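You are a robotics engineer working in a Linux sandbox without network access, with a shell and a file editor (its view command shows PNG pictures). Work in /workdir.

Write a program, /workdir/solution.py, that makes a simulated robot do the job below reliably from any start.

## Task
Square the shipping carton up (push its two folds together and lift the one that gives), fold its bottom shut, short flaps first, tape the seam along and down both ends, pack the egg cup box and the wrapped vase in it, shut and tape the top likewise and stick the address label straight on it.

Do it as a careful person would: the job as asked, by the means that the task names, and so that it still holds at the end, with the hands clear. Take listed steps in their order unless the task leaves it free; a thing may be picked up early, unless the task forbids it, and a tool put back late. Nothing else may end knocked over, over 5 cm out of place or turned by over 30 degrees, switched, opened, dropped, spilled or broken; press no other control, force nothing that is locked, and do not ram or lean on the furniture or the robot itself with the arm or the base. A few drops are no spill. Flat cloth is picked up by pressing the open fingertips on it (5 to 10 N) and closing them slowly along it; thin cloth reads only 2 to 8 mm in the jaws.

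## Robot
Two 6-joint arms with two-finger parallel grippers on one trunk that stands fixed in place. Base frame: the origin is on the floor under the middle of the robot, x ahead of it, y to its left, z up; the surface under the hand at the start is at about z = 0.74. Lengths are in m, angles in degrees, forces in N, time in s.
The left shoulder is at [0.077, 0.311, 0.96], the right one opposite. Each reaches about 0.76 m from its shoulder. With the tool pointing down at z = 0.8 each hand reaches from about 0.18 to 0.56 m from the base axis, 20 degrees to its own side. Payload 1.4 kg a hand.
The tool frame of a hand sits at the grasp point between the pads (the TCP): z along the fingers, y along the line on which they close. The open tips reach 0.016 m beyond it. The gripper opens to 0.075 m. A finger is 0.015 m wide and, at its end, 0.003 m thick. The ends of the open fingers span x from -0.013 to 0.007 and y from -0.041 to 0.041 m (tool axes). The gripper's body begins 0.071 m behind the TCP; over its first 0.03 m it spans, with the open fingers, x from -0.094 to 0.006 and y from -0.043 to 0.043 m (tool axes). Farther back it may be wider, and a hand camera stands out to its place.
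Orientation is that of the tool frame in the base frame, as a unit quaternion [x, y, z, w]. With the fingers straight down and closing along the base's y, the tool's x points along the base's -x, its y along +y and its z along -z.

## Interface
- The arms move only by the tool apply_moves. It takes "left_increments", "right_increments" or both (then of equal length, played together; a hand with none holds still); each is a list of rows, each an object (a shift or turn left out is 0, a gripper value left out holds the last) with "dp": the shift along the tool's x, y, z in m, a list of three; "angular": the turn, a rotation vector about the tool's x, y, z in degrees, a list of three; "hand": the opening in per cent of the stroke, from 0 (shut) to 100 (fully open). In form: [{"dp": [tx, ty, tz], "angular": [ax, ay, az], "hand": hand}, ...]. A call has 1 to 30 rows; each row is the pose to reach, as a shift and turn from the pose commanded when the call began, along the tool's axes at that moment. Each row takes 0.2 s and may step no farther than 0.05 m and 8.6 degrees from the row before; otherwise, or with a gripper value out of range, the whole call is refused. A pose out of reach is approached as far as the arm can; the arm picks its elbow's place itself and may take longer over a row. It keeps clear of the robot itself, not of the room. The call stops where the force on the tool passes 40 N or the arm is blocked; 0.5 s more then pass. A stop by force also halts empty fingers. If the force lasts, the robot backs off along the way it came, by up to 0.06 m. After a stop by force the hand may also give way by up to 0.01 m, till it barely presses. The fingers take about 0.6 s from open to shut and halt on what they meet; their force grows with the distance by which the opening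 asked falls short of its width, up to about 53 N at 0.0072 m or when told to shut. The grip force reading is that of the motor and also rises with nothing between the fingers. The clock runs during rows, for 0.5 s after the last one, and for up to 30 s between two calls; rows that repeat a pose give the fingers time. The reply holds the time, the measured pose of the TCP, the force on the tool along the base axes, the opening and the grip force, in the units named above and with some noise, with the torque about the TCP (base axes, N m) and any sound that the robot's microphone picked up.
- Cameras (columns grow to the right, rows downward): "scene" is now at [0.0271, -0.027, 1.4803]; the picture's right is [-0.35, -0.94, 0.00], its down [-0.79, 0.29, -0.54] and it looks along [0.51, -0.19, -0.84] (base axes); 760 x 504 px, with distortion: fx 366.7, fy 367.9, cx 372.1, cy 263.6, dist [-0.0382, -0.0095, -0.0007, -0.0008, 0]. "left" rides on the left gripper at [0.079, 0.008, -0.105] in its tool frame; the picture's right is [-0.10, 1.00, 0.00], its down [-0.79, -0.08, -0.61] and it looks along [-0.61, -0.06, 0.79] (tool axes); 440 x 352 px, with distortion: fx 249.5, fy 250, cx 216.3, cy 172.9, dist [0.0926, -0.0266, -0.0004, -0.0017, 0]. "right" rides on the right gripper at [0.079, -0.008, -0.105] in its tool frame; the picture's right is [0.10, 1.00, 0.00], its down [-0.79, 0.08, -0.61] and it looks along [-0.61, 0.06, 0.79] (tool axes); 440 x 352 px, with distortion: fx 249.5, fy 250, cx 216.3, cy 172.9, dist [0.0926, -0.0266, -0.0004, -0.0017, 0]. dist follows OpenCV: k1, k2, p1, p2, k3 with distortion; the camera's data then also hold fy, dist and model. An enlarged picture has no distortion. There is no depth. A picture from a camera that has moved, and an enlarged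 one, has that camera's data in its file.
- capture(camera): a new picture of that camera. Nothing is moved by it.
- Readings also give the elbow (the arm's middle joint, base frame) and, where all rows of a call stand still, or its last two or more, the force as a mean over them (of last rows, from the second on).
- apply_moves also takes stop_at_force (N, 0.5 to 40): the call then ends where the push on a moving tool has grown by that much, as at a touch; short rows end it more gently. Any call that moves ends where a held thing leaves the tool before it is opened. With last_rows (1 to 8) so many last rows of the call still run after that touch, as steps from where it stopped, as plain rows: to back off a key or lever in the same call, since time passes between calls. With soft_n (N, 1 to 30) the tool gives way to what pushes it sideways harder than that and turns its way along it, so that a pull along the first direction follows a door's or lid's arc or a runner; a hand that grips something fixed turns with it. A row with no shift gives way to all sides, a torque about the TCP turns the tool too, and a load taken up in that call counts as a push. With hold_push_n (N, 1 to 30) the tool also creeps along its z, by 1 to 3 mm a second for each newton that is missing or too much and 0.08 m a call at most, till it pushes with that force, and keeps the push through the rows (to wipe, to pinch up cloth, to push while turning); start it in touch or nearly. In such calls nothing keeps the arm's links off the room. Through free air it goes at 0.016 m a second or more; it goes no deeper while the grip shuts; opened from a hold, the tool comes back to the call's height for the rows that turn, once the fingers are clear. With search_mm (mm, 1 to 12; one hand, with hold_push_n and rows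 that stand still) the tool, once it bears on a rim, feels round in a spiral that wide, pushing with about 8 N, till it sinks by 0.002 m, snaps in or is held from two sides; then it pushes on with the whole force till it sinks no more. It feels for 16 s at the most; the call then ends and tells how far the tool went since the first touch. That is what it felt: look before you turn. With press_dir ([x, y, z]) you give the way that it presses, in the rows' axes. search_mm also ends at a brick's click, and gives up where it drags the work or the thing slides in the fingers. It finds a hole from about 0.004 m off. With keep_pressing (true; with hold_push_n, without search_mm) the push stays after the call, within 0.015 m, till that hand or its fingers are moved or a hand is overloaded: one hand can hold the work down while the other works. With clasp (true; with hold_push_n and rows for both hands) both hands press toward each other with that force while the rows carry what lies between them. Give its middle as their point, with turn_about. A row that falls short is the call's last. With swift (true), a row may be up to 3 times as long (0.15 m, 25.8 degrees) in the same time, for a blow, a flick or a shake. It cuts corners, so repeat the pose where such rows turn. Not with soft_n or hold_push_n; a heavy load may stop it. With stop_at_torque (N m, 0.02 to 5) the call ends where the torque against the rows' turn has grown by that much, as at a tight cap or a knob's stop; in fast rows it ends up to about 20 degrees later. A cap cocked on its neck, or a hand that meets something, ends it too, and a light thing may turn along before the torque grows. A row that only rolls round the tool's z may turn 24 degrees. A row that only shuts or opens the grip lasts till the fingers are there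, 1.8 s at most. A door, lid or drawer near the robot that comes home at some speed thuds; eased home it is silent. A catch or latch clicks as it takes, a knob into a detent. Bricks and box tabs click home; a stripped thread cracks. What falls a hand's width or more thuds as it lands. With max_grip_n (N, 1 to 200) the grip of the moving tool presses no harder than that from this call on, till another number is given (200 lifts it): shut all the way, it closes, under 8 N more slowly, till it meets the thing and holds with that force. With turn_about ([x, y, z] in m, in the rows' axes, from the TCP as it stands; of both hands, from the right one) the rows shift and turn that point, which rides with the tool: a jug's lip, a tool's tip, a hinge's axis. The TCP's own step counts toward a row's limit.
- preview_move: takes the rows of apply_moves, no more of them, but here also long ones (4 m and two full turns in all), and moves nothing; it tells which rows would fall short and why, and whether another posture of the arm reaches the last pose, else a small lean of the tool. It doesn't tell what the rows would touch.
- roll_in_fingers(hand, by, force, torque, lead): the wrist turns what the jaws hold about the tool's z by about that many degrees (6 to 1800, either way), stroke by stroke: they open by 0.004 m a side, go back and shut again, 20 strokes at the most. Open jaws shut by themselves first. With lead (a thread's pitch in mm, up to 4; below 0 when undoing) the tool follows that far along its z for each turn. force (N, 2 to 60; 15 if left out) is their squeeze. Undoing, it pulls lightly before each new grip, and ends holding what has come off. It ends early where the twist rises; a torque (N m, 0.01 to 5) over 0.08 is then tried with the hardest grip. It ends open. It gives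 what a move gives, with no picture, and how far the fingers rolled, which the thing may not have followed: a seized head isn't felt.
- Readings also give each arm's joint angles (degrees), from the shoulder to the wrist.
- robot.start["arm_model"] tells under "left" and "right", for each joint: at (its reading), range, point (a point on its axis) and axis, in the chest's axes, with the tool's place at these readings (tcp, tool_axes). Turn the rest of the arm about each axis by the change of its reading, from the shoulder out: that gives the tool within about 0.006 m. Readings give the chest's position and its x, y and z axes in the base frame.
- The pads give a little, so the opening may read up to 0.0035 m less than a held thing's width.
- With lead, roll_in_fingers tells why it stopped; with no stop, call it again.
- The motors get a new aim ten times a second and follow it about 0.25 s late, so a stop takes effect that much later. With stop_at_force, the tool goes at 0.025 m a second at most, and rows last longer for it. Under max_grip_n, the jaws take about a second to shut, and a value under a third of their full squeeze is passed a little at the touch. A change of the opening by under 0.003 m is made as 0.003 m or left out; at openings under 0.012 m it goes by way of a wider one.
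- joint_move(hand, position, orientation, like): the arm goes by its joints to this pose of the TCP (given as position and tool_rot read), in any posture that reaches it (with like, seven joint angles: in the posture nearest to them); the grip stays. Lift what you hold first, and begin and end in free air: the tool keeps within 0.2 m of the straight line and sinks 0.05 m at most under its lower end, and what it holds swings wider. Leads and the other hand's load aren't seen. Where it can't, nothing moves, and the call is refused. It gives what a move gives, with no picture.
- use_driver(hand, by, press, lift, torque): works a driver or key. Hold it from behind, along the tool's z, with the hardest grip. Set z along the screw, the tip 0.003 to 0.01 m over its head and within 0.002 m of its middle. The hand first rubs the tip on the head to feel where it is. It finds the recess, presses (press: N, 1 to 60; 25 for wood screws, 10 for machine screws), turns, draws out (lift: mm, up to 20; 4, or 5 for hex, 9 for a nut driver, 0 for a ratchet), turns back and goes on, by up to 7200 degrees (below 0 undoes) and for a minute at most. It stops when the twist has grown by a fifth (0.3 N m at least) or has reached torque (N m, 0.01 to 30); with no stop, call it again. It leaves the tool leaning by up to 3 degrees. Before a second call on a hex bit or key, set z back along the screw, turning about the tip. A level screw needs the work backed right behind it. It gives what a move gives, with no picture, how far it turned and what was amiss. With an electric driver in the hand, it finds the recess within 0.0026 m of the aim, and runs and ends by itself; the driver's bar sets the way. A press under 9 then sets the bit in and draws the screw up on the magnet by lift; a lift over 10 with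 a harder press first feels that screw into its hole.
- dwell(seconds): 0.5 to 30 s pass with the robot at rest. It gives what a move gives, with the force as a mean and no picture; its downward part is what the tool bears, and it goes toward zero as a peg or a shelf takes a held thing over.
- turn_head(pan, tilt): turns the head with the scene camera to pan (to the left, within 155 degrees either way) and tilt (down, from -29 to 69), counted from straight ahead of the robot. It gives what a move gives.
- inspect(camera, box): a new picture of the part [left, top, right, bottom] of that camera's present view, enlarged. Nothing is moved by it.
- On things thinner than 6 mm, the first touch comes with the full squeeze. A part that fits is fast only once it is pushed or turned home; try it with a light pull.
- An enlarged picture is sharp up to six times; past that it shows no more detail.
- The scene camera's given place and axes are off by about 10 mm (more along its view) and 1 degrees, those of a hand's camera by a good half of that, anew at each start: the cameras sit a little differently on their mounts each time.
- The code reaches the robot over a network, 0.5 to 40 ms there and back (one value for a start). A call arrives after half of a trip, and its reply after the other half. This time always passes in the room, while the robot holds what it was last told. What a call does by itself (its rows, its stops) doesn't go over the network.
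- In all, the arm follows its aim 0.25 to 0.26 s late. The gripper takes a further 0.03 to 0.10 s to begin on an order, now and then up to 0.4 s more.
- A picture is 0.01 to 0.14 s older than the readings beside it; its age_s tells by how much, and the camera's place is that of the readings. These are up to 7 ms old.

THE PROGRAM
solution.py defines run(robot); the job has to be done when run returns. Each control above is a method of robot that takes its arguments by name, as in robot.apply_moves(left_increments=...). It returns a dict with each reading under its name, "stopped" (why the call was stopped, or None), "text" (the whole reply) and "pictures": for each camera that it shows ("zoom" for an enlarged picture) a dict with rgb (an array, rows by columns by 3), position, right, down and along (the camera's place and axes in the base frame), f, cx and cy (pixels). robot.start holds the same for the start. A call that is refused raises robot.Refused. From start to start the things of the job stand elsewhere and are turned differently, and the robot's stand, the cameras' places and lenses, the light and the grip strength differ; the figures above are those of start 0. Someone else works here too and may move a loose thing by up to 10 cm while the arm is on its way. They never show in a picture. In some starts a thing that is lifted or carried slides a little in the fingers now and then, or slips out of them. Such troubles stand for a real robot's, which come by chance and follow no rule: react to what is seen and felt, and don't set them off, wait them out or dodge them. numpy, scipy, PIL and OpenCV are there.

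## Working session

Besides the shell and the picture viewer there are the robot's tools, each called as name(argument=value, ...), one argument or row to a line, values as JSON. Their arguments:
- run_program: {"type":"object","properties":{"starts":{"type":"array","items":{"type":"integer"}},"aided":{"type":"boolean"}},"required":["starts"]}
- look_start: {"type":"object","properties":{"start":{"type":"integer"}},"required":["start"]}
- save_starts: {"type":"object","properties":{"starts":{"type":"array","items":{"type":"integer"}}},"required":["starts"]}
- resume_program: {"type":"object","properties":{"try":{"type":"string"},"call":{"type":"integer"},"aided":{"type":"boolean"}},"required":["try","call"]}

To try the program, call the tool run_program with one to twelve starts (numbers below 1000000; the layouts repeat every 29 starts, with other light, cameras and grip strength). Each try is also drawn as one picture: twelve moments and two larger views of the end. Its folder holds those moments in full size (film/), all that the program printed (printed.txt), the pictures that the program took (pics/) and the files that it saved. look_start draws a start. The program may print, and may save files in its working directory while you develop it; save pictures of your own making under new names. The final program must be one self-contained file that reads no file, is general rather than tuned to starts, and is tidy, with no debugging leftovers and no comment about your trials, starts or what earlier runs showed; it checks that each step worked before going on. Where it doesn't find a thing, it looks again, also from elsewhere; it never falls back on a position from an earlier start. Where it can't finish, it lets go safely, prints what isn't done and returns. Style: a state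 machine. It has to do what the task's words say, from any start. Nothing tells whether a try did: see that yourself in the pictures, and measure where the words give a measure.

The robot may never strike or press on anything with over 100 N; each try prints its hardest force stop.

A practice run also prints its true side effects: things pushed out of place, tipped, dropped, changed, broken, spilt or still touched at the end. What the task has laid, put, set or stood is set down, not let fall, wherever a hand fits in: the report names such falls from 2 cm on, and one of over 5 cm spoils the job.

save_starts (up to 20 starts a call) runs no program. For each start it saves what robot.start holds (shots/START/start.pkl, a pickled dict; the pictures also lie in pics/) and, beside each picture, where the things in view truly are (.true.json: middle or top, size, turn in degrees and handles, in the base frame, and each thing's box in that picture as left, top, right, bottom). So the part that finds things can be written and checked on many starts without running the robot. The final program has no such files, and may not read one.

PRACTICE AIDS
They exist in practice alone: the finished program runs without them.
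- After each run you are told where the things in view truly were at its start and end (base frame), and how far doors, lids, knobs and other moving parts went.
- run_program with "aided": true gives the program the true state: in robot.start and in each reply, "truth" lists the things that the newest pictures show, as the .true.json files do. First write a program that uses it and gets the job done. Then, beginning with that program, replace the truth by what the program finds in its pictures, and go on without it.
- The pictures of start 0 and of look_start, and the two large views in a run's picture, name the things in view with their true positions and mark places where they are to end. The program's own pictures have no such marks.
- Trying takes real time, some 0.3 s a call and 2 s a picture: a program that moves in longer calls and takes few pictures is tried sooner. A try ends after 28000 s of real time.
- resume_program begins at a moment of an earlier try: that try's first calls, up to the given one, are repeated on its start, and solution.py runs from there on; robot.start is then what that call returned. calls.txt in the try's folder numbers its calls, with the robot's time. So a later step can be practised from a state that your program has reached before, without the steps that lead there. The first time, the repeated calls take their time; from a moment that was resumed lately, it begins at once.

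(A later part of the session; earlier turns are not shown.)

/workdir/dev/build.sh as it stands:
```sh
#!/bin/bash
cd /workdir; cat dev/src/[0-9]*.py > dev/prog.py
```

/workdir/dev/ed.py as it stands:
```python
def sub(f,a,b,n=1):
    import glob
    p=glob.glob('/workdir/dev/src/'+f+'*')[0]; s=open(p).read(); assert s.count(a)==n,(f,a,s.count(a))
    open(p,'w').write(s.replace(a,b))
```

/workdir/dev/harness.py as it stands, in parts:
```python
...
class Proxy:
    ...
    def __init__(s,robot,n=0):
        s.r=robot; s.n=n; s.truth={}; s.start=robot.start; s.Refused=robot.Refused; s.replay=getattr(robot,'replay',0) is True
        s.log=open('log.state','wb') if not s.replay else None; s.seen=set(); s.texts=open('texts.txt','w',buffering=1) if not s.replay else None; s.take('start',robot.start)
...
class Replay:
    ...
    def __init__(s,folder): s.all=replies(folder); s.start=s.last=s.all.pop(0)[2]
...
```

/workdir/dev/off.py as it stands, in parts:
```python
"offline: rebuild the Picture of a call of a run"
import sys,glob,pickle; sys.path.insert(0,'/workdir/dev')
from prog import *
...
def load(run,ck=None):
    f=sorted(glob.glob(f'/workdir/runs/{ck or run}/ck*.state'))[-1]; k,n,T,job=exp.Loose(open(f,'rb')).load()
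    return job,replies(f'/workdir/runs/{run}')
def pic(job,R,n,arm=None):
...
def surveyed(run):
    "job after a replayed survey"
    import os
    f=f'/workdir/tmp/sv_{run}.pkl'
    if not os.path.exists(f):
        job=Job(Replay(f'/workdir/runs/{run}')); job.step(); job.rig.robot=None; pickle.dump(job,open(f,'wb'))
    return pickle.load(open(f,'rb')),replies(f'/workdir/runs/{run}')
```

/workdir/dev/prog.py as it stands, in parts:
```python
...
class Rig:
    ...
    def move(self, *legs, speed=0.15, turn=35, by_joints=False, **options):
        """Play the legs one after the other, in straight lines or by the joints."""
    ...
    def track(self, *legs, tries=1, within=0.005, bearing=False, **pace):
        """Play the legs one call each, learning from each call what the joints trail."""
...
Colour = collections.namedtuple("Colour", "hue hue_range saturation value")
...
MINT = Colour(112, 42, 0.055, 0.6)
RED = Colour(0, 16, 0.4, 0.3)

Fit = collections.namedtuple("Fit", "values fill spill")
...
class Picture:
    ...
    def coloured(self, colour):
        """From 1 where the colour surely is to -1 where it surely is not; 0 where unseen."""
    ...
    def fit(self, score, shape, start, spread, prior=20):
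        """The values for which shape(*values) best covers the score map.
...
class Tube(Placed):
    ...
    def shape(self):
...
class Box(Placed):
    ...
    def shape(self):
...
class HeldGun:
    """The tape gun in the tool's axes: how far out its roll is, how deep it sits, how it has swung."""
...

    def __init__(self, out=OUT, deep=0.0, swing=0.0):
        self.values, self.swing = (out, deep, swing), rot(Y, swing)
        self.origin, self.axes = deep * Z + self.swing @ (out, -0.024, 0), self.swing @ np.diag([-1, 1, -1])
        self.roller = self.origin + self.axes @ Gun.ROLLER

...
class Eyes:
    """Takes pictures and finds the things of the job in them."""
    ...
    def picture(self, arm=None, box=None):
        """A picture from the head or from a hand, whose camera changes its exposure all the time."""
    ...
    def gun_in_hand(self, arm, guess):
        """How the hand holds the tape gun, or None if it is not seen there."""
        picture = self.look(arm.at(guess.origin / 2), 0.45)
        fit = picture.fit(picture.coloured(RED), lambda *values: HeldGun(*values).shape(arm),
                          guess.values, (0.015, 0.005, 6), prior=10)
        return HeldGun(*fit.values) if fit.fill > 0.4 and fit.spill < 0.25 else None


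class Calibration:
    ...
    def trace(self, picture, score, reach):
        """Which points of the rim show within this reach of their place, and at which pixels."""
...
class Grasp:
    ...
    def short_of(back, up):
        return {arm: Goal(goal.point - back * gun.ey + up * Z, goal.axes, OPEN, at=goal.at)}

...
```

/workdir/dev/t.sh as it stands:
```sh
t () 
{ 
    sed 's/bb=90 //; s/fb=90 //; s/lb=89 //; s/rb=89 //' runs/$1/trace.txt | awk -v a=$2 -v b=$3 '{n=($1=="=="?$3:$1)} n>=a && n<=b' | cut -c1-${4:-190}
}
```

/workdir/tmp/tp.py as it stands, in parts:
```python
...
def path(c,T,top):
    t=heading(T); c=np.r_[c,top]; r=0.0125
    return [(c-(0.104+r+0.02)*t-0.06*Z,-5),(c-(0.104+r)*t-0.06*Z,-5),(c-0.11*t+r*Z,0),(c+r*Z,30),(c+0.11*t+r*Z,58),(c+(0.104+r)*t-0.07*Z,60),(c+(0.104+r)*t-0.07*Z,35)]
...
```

View /workdir/tmp/c.png

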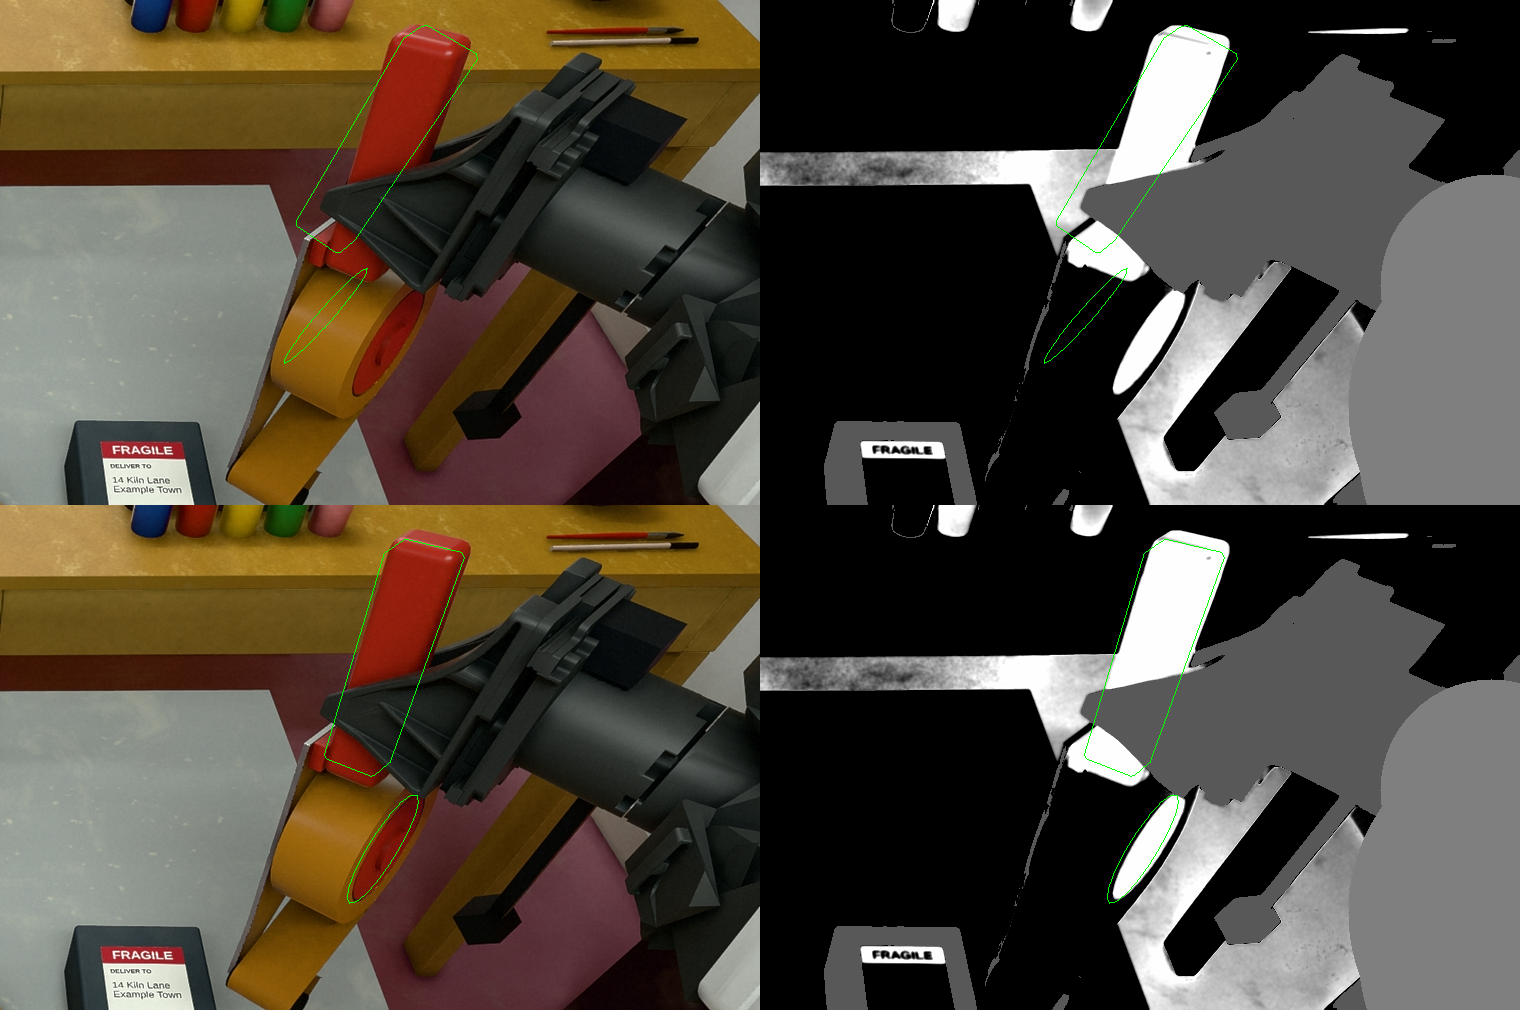

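```bash
cd /workdir; cat > dev/gunbench.py <<'EOF'
import sys; sys.path.insert(0,'/workdir/dev')
from off import *
from multiprocessing import Pool
def one(run):
    out=[]
    try: job,R=load(run) if glob.glob(f'/workdir/runs/{run}/ck*.state') else surveyed(run)
    except Exception as e: return [f'{run} {e!r}']
    a=job.rig.right
    for l in open(f'/workdir/runs/{run}/trace.txt'):
        m=re.match(r'(\d+) gun_in_hand False (.*?)(true out (\S+) deep (\S+) swing (\S+))?$',l.strip())
        if not m: continue
        try: p=pic(job,R,int(m[1]))
        except Exception: continue
        job.eyes.look=lambda *a:p
        h=Eyes.gun_in_hand(job.eyes,a,HeldGun())
        out.append(f"{run} {m[1]} old {m[2]} true {m.group(4,5,6)} new {h and np.round(h.values,3)}")
    return out
for o in Pool(4).map(one,sys.argv[1:]): print('\n'.join(o))
EOF
python3 - <<'EOF'
import sys; sys.path.insert(0,'/workdir/dev')
from ed import sub
sub('40','''RED = Colour(0, 16, 0.4, 0.3)''','''RED = Colour(0, 16, 0.4, 0.3)
VIVID_RED = Colour(4, 16, 0.62, 0.4)''')
sub('48','''        fit = picture.fit(picture.coloured(RED), lambda *values: HeldGun(*values).shape(arm),
                          guess.values, (0.015, 0.005, 6), prior=10)
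''','''        fit = max((picture.fit(picture.coloured(VIVID_RED), lambda *values: HeldGun(*values).shape(arm),
                               np.add(guess.values, (0, 0, swing)), (0.015, 0.005, 6), prior=10)
                   for swing in (0, -8, 8)), key=lambda fit: fit.fill - fit.spill)
''')
sub('45','def __init__(self, out=OUT, deep=0.0, swing=0.0)','def __init__(self, out=OUT, deep=-0.009, swing=0.0)')
EOF
sh dev/build.sh; ls -d runs/12[0-7]* runs/119* | tr '\n' ' '; python3 dev/gunbench.py 127_start20 127_start14 127_start22 127_start26 119_start19 119_start8 $(cd runs; ls -d 120_* 121_* 122_*)
```

```text
runs/119_start19 runs/119_start22 runs/119_start23 runs/119_start8 runs/120_start11 runs/120_start14 runs/120_start20 runs/120_start22 runs/124_start14 runs/124_start20 runs/124_start22 runs/124_start26 runs/125_start20 runs/125_start26 runs/126_start14 runs/126_start20 runs/126_start26 runs/127_start14 runs/127_start20 runs/127_start22 runs/127_start26 127_start20 94 old [ 0.093 -0.011  4.357] true ('0.096', '-0.011', '4') new [ 0.098 -0.011  4.235]
127_start20 95 old [ 0.093 -0.011  4.302] true ('0.096', '-0.011', '4') new [ 0.098 -0.011  4.208]
127_start14 93 old [ 0.093 -0.014  4.278] true ('0.093', '-0.009', '5') new [ 0.094 -0.014  4.27 ]
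127_start14 94 old [ 0.093 -0.014  4.239] true ('0.093', '-0.009', '5') new [ 0.093 -0.013  4.301]
127_start22 78 old [ 0.093 -0.016  5.653] true ('0.093', '-0.011', '6') new [ 0.096 -0.016  5.404]
127_start22 79 old [ 0.092 -0.016  5.59 ] true ('0.093', '-0.011', '6') new [ 0.095 -0.016  5.336]
127_start26 110 old [ 0.1    0.007 -5.95 ] true ('0.103', '-0.008', '9') new [ 0.103 -0.01   9.155]
127_start26 111 old [ 0.1    0.01  -8.478] true ('0.102', '-0.008', '9') new [ 0.1   -0.01   9.194]
119_start19 320 old [ 0.102 -0.012  2.186] true ('0.095', '-0.009', '3') new [ 0.102 -0.013  2.097]
119_start19 398 old [ 0.103 -0.014  1.383] true ('0.095', '-0.011', '3') new [ 0.104 -0.014  1.698]
119_start19 455 old [ 0.09  -0.013  1.497] true ('0.093', '-0.009', '3') new [ 0.098 -0.013  1.228]
119_start19 661 old [ 0.097 -0.013  3.236] true ('0.095', '-0.009', '4') new [ 0.098 -0.013  3.289]
119_start19 721 old [ 0.091 -0.014  2.324] true ('0.095', '-0.009', '4') new [ 0.099 -0.013  2.229]
119_start8 325 old [ 0.102 -0.012 -4.328] true ('0.096', '-0.008', '-4') new [ 0.103 -0.011 -4.86 ]
119_start8 386 old None true (None, None, None) new [ 0.096 -0.012 -4.419]
119_start8 600 old [ 0.097 -0.012  5.039] true ('0.095', '-0.008', '5') new [ 0.099 -0.012  4.601]
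119_start8 661 old [ 0.078 -0.015  6.22 ] true ('0.096', '-0.009', '5') new [ 0.099 -0.013  4.85 ]

120_start14 252 old [ 0.093 -0.015  0.717] true ('0.092', '-0.009', '2') new [ 0.093 -0.015  0.753]
120_start14 254 old [ 0.092 -0.015  0.643] true ('0.092', '-0.009', '2') new [ 0.093 -0.015  0.656]

120_start22 261 old [ 0.095 -0.014 -3.518] true ('0.093', '-0.009', '-4') new [ 0.095 -0.014 -3.662]
120_start22 263 old [ 0.094 -0.014 -3.429] true ('0.093', '-0.009', '-4') new [ 0.095 -0.014 -3.55 ]ls: cannot access '121_*': No such file or directory
ls: cannot access '122_*': No such file or directory
```

```bash
cd /workdir; python3 - <<'EOF'
import sys; sys.path.insert(0,'/workdir/dev')
from ed import sub
sub('70','''    rig.track(short_of(0.02, 0.004), short_of(0.01, 0.001), short_of(0, 0), tries=2, within=0.003, speed=0.04)
''','''    rig.track(short_of(0.02, 0.008), short_of(0.009, 0.007), tries=2, within=0.003, speed=0.04)
    rig.move(short_of(0, 0.001), speed=0.03)
''')
EOF
sh dev/build.sh; cat dev/src/55_square.py dev/src/60_flaps.py; . dev/t.sh; grep -n "==" runs/120_start14/trace.txt | tr '\n' ' '
```

```text
# ---------------------------------------------------------------------------- skills: squaring up

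def drag_flat(rig, flat, to, turn):
    """Press two fingertips on the flat carton, slide its middle to `to` and turn it by `turn`."""
    def spot(arm, part):
        return flat.centre + part * (to - flat.centre) + 0.085 * arm.side * heading(90 + turn * (part - 0.5))

    def tips(part, up=0.0, press=0, pull=0.0):
        return {arm: Goal(spot(arm, part) + (0.011 + up) * Z, aim(yaw_of(spot(arm, 0.5) - arm.base), 62), 0,
                          press * (pull * unit(spot(arm, part + 0.1) - spot(arm, part)) - Z), TIP)
                for arm in rig.arms}

    rig.fly(tips(0, 0.06))
    rig.move(tips(0, 0.02))
    rig.settle(*rig.arms)
    rig.move(tips(0), tips(0, 0, 7), speed=0.04)
    strokes = int(np.ceil(max(norm(to - flat.centre) / 0.04, abs(turn) / 15)))
    rig.track(*[tips(part, 0, 7, 0.35) for part in np.linspace(0, 1, strokes + 1)[1:]],
              tips(1, 0, 7, 0.2), speed=0.06, bearing=True)
    rig.relax()
    rig.move(tips(1), tips(1, 0.06), speed=0.08)
    rig.rest()


def upper_fold(low_fold, tube, angle):
    """Where the fold that gives is at this opening, given the one that stays on the table."""
    return low_fold + (LONG + 0.002 + 0.142 * cos(angle)) * tube.ex + (0.002 + 0.142 * sin(angle)) * Z


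def diagonal(tube, angle, torque):
    """The push on the upper fold, toward the lower one, that opens the tube with this torque."""
    way = -unit(upper_fold(0, tube, angle))
    return way * torque / (SHORT * norm(np.cross(cos(angle) * tube.ex + sin(angle) * Z, way)))


def pop_open(rig, flat, hinge):
    """Push the two folds together, lift the one that gives, and bend the tube past square.

    The flat tube buckles only if each fold is touched at its hinge; that of the fold that gives is
    taken to be `hinge` high.  One right finger stands on the table and the other parts from it, up
    a slope that meets the fold at that height.
    """
    left, right = rig.arms
    heel, width = np.array([0, 0.003, 0.016]), 0.012

    def edge(side):
        return np.array([0, side * (width / 2 + 0.0035), 0.016])

    def stop(point, pitch=54, push=(0, 0, 0)):
        return Goal(point, frame(cos(pitch) * flat.ex - sin(pitch) * Z, x=-flat.ey), 0, push, heel)

    def pusher(point, lean=16, angle=0, push=(0, 0, 0), side=-1):
        return Goal(point, rot(flat.ey, lean) @ aim(flat.yaw + 90, 87 - angle / 4), width, push, edge(side))

    def squeeze(angle, lean, push):
        backing = -0.9 * push * (1, 1, 0) - 8 * Z
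        return {left: stop(low - 0.002 * flat.ex, np.interp(angle, (40, 95), (54, 33)), backing),
                right: pusher(upper_fold(low, flat, angle), lean, angle, push, 1)}

    def pressing(angle, lean, force):
        return squeeze(angle, lean, -force * unit(upper_fold(0, flat, angle)))

    def span():
        return norm(right.at(edge(1)) - left.at(heel))

    low, foot = flat.at(-0.011), flat.at(LONG + SHORT + 0.026)
    rig.fly({left: stop(low + 0.06 * Z), right: pusher(foot + 0.08 * Z)})
    rig.move({left: stop(low + 0.02 * Z), right: pusher(foot + 0.02 * Z)})
    rig.settle(left, right)
    rig.move({left: stop(low), right: pusher(foot)},
             {left: stop(low, push=-8 * Z), right: pusher(foot, push=-4 * Z)}, speed=0.03)
    foot, low = right.at(edge(-1)), flat.at((left.at(heel) - flat.point) @ flat.ex)
    gap = (foot - low) @ flat.ex - LONG - SHORT - 0.005
    lean, width = atan2(hinge, gap), np.hypot(hinge, gap) - 0.003
    rig.move({right: pusher(foot, lean, push=-4 * Z)})
    rig.move(pressing(3, lean, 5), pressing(12, 20, 6), speed=0.04)
    if span() > LONG + SHORT - 0.015:
        rig.move(pressing(25, 27, 7), pressing(25, 27, 23), speed=0.05, turn=15)
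        rig.move(pressing(31, 24, 17), pressing(38, 20, 12), pressing(48, 16, 9), speed=0.04)
    if span() < LONG + SHORT - 0.02 and right.position[2] > TABLE + 0.09:
        rig.track(*[squeeze(angle, 22 - angle / 7, diagonal(flat, angle, 0.42)) for angle in range(58, 110, 10)],
                  speed=0.08, bearing=True)
        rig.relax()
        rig.move(*[squeeze(angle, 10, diagonal(flat, angle, torque))
                   for angle, torque in ((90, 0.25), (75, 0.12), (60, 0))], speed=0.08)
    else:
        rig.move(pressing(20, 16, 5), pressing(7, 16, 4), pressing(7, 16, 0), speed=0.05)
    rig.move({left: Goal(left.aimed() - 0.04 * flat.ex + 0.03 * Z),
              right: Goal(right.aimed() + 0.02 * flat.ex + 0.03 * Z)}, speed=0.06)
    rig.move({left: Goal(left.aimed() + 0.08 * Z, rot(flat.ey, 15) @ left.wanted[1]),
              right: Goal(right.aimed() + 0.015 * flat.ex + 0.04 * Z)})
    rig.rest()


def shove(rig, tube, to):
    """Push the lying tube along with the open fingers on its lower fold till it lies as `to` does."""
    arm = rig.left

    def fingers(place, along, up=0.012):
        return {arm: Goal(place.at(along, 0, up), aim(place.yaw, 60, 180), OPEN, at=TIP)}

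    rig.fly(fingers(tube, -0.05, 0.1))
    rig.move(fingers(tube, -0.02))
    rig.settle(arm)
    rig.track(*[fingers(tube.toward(to, part), 0.003) for part in (0, 0.15, 0.4, 0.7, 1)], speed=0.07)
    rig.move(fingers(to, -0.05, 0.06))
    rig.rest(arm)


def set_square(rig, tube, hold):
    """Fold the tube over as far as it goes and hold it there, so that it springs back to square."""
    left, right = rig.arms
    edge, low = np.array([-0.003, 0.003, 0.016]), tube.at(-0.012)

    def stop(back=0.0, up=0.0, down=0):
        return Goal(low - back * tube.ex + up * Z, rot(tube.ey, -58) @ aim(tube.yaw + 90, 62), 0, -down * Z, edge)

    def fork(angle, effort=1.0, off=0.0):
        """The open fingers astride the upper fold; they part as it widens."""
        inward = -cos(angle / 2) * tube.ex - sin(angle / 2) * Z
        steep = min(88, 42 + 1.5 * (angle - 100))
        way = -unit(upper_fold(0, tube, angle)) if angle < 100 else -cos(steep) * tube.ex - sin(steep) * Z
        torque = effort * min(0.45, 0.009 * max(angle - tube.angle, 0) + 0.05)
        push = way * torque / (SHORT * norm(np.cross(cos(angle) * tube.ex + sin(angle) * Z, way)))
        return Goal(upper_fold(low, tube, angle) + (0.025 * cos(angle / 2) - off) * inward,
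                    rot(tube.ey, 90 - angle / 2) @ aim(tube.yaw + 90, 78), 0.05 * sin(angle / 2), push, TIP)

    before = fork(tube.angle, 0, 0.07)
    rig.fly({left: stop(0.03, 0.06), right: Goal(before.point + 0.05 * Z, before.axes, before.width, at=TIP)})
    rig.move({left: stop(0.003, 0.015), right: before})
    rig.settle(left, right)
    rig.move({left: stop()}, {left: stop(down=8)}, speed=0.03)
    rig.move({right: fork(tube.angle)}, speed=0.05)
    rig.move(*[{right: fork(angle)} for angle in np.linspace(tube.angle, 118, 8)[1:]], speed=0.06)
    rig.move({right: fork(126), left: stop(0.002, 0.004)}, {right: fork(132), left: stop(0.07, 0.01)},
             {right: fork(137), left: stop(0.13, 0.03)}, speed=0.1)
    rig.go(right, push=-20 * Z - 1.5 * tube.ex, at=TIP)
    rig.wait(hold)
    rig.move(*[{right: fork(angle, effort)} for angle, effort in ((132, 0.6), (120, 0.3), (105, 0))],
             {right: fork(95, 0, 0.07)}, speed=0.08)
    rig.rest()


def stand_up(rig, tube, to):
    """Pinch the upper bottom flap and tip the tube onto its top flaps, to stand as `to` does."""
    arm = rig.right
    start = tube.at(LONG / 2 + SHORT * cos(tube.angle) + 0.018, -0.105)
    end = to.at(0.018, SHORT / 2 + 0.001)

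    def tipped(angle, bend, up=0.0):
        turn = wrap(to.yaw - tube.yaw) * angle / 90
        point = start + (end - start) * angle / 90 + (0.269 * sin(32.1 + angle) + up) * Z
        return Goal(point, rot(-heading(tube.yaw + turn), angle + bend) @ aim(tube.yaw + turn + 135, 0, -90))

    pinch = tipped(0, 22, 0.006)
    rig.fly({arm: Goal(pinch.point - 0.06 * tube.ey + 0.06 * tube.ex + 0.058 * Z,
                       rot(-tube.ex, 12) @ pinch.axes, 0.045)})
    rig.go(arm, pinch.point - 0.045 * tube.ey + 0.03 * tube.ex + 0.013 * Z, rot(-tube.ex, 8) @ pinch.axes)
    rig.settle(arm)
    rig.move({arm: pinch}, speed=0.06)
    rig.settle(arm)
    rig.jaws(arm, 0, force=25)
    check_pinched(arm)
    arm.carry(0.6)
    rig.move(*[{arm: tipped(angle, max(12, 22 - angle / 3))} for angle in (10, 20, 30, 45, 60, 75, 90)],
             speed=0.08, turn=25)
    arm.carry()
    rig.move({arm: tipped(90, 0, -0.003)}, speed=0.04)
    rig.jaws(arm, 0.038)
    rig.go(arm, arm.aimed() - 0.07 * arm.wanted[1][:, 2])
    rig.rest(arm)


def check_pinched(arm):
    if not 0.0008 < arm.width < 0.012:
        raise Trouble(f"the {arm.name} fingers missed the flap")


# ------------------------------------------------------------------- skills: the standing carton

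def fold_short_flaps(rig, box, hold):
    """Bend both short flaps far in, so that they spring back level; the lesser angle reached."""
    point = np.array([0.003, 0, 0.016])

    def hinge(arm):
        return box.at(-arm.side * LONG / 2, -arm.side * 0.004, box.high)

    def tips(angle, force=0.0, off=0.0, up=0.0):
        pitch, leg = np.interp(angle, (0, 90, 130), (40, 55, 60)), {}
        for arm in rig.arms:
            inward = arm.side * box.ex
            along, onto = sin(angle) * inward + cos(angle) * Z, cos(angle) * inward - sin(angle) * Z
            axes = frame(cos(14) * (cos(pitch) * inward - sin(pitch) * Z) + sin(14) * box.ey,
                         x=-sin(pitch) * inward - cos(pitch) * Z)
            leg[arm] = Goal(hinge(arm) + 0.045 * along - (0.004 + off) * onto + up * Z, axes, 0, force * onto, point)
        return leg

    rig.fly(tips(0, 0, 0.05, 0.04))
    rig.move(tips(0, 0, 0.02))
    rig.settle(*rig.arms)
    rig.move(tips(0), speed=0.04)
    rig.track(*[tips(angle, force) for angle, force in (
        (10, 1), (20, 1.5), (30, 2), (45, 2), (60, 2.5), (75, 3), (90, 3), (105, 3), (120, 3.5), (135, 4),
        (150, 4.5), (150, 4.5))], speed=0.04)
    rig.wait(hold)
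    reached = min(atan2(arm.side * (arm.at(point) - hinge(arm)) @ box.ex, (arm.at(point) - hinge(arm))[2]) % 360
                  for arm in rig.arms)
    rig.relax()
    rig.move(tips(130, 2), tips(110, 1), tips(90), tips(70, 0, 0.02), tips(30, 0, 0.05, 0.04), speed=0.08)
    rig.rest()
    return reached


def swivel(rig, box, to):
    """Pinch the upright back flap and slide the carton round till it stands as `to` does."""
    arm = rig.left

    def pinch(part, up=0.0, width=None):
        place = box.toward(to, part)
        return {arm: Goal(place.at(-0.03, SHORT / 2 + 0.0015, box.high + 0.05 + up), aim(place.yaw, 42), width)}

    rig.fly(pinch(0, 0.052, 0.053))
    rig.settle(arm)
    rig.track(pinch(0), speed=0.08)
    rig.settle(arm)
    rig.jaws(arm, 0, force=20)
    check_pinched(arm)
    rig.move(*[pinch(part) for part in np.linspace(0, 1, 7)[1:]], speed=0.08, turn=25)
    rig.settle(arm)
    rig.jaws(arm, 0.045)
    rig.move(pinch(1, 0.055))
    rig.rest(arm)


def fold_long_flaps(rig, box, hold):
    """Fold both long flaps down on the short ones; how far above the hinges the higher tip stayed."""
    def tips(inward, up, force=0.0):
        angle = max(0, atan2(inward, up))
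        return {arm: Goal(box.at(0, arm.side * (0.075 + 0.002 * cos(angle) - inward), box.high + 0.003 + up),
                          aim(box.yaw - 48 * arm.side, 35), 0,
                          -force * (arm.side * cos(angle) * box.ey + sin(angle) * Z), TIP) for arm in rig.arms}

    rig.fly(tips(-0.04, 0.1))
    rig.move(tips(-0.025, 0.046))
    rig.settle(*rig.arms)
    rig.track(tips(-0.01, 0.046), tips(0, 0.046), speed=0.04)
    rig.track(tips(0.008, 0.046, 3), tips(0.02, 0.045, 5), tips(0.032, 0.04, 5.5), tips(0.041, 0.031, 5.5),
              tips(0.047, 0.021, 5.5), tips(0.049, 0.011, 5.5), tips(0.049, 0.002, 6), tries=2, speed=0.04)
    rig.move(tips(0.049, 0, 8))
    rig.wait(hold)
    short = max(arm.at(TIP)[2] for arm in rig.arms) - TABLE - box.high
    rig.relax()
    rig.move(tips(0.046, 0.012, 2), tips(0.04, 0.03), tips(0.02, 0.06), tips(-0.04, 0.09), speed=0.08)
    rig.rest()
    return short


def swing(rig, box, to, force):
    """Take the shut carton between two fingertips and slide it round till it stands as `to` does.

    The hands are rolled, so that their cameras pass over the label feeder.
    """
    def tips(part, off=0.0, press=0.0, up=0.0):
        place = box.toward(to, part)
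        return {arm: Goal(place.at(0, arm.side * (0.0765 + off), box.high - 0.05 + up),
                          aim(place.yaw - 58 * arm.side, 45, -70 * arm.side), 0, -arm.side * press * place.ey, TIP)
                for arm in rig.arms}

    rig.fly(tips(0, 0.05, 0, 0.1))
    rig.move(tips(0, 0.025))
    rig.settle(*rig.arms)
    rig.move(tips(0), tips(0, 0, force), speed=0.04)
    rig.track(*[tips(part, 0, force) for part in (0.25, 0.5, 0.75, 1, 1)], speed=0.06, turn=20, bearing=True)
    rig.move(tips(1), tips(1, 0.025), speed=0.05)
    rig.relax()
    rig.move(tips(1, 0.05, 0, 0.1))
    rig.rest()


def turn_over(rig, box):
    """Lift the carton between two fingertips on its long walls and roll it onto its taped bottom."""
    def tip(arm, pitch, high, angle, off=0.0, force=0.0, lean=12):
        way = cos(pitch) * box.ex - sin(pitch) * Z
        return Goal(box.at(0, arm.side * (0.0745 + off), high),
                    frame(sin(lean) * way - arm.side * cos(lean) * box.ey,
                          x=cos(325 - angle) * box.ex + sin(325 - angle) * Z),
                    0, force * (0.047 * Z - arm.side * box.ey), TIP)

    def room(arm, pitch):
        goals = tip(arm, pitch, before, 0, 0.02), tip(arm, pitch, 0.155, 30), tip(arm, pitch, after, 180, 0.02)
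        return min(arm.room(goal.point, goal.axes, TIP) for goal in goals) - abs(pitch - 50) / 20

    def tips(*pose, **more):
        return {arm: tip(arm, pitch, *pose, **more) for arm, pitch in pitches.items()}

    before, after, force = 0.106, 0.075, 9.5
    pitches = {arm: max(range(20, 81, 5), key=lambda pitch: room(arm, pitch)) for arm in rig.arms}
    rig.fly(tips(0.2, 0, 0.05, lean=30))
    rig.move(tips(before + 0.02, 0, 0.025, lean=20), tips(before, 0, 0.015))
    rig.settle(*rig.arms)
    rig.move(tips(before, 0), tips(before, 0, 0, force), speed=0.04)
    rig.move(*[tips(high, angle, 0, force) for high, angle in (
        (0.13, 0), (0.155, 30), (0.155, 90), (0.15, 150), (0.125, 180), (after + 0.015, 180))], speed=0.06, turn=25)
    rig.move(tips(after - 0.002, 180, 0, force), tips(after, 180), tips(after, 180, 0.02), speed=0.04)
    rig.relax()
    rig.move(tips(after + 0.03, 175, 0.04, lean=18), tips(0.2, 120, 0.05, lean=30))
    rig.rest()

1:== SURVEY 0 21:== CLEAR 38 41:== CLEAR 60 58:== DRAW_IN 78 81:== OPEN_UP 104 93:== SQUARE 116 95:== DRAW_IN 118 97:== OPEN_UP 121 117:== SQUARE 141 140:== SQUARE 165 142:== STAND_UP 167 158:== TAKE_GUN 183 175:== TAKE_GUN 200 192:== TAKE_GUN 217 209:== TAKE_GUN 234 242:== TIDY 267 260:== TIDY 285 278:== TIDY 303 296:== TIDY 321 311:== TIDY 336 329:== TIDY 354 344:== TIDY 369 
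```

```bash
cd /workdir; echo '{"snap":{},"visits":5,"film":1,"away":1}' > dev/cfg.json
```

```text
(no output)
```

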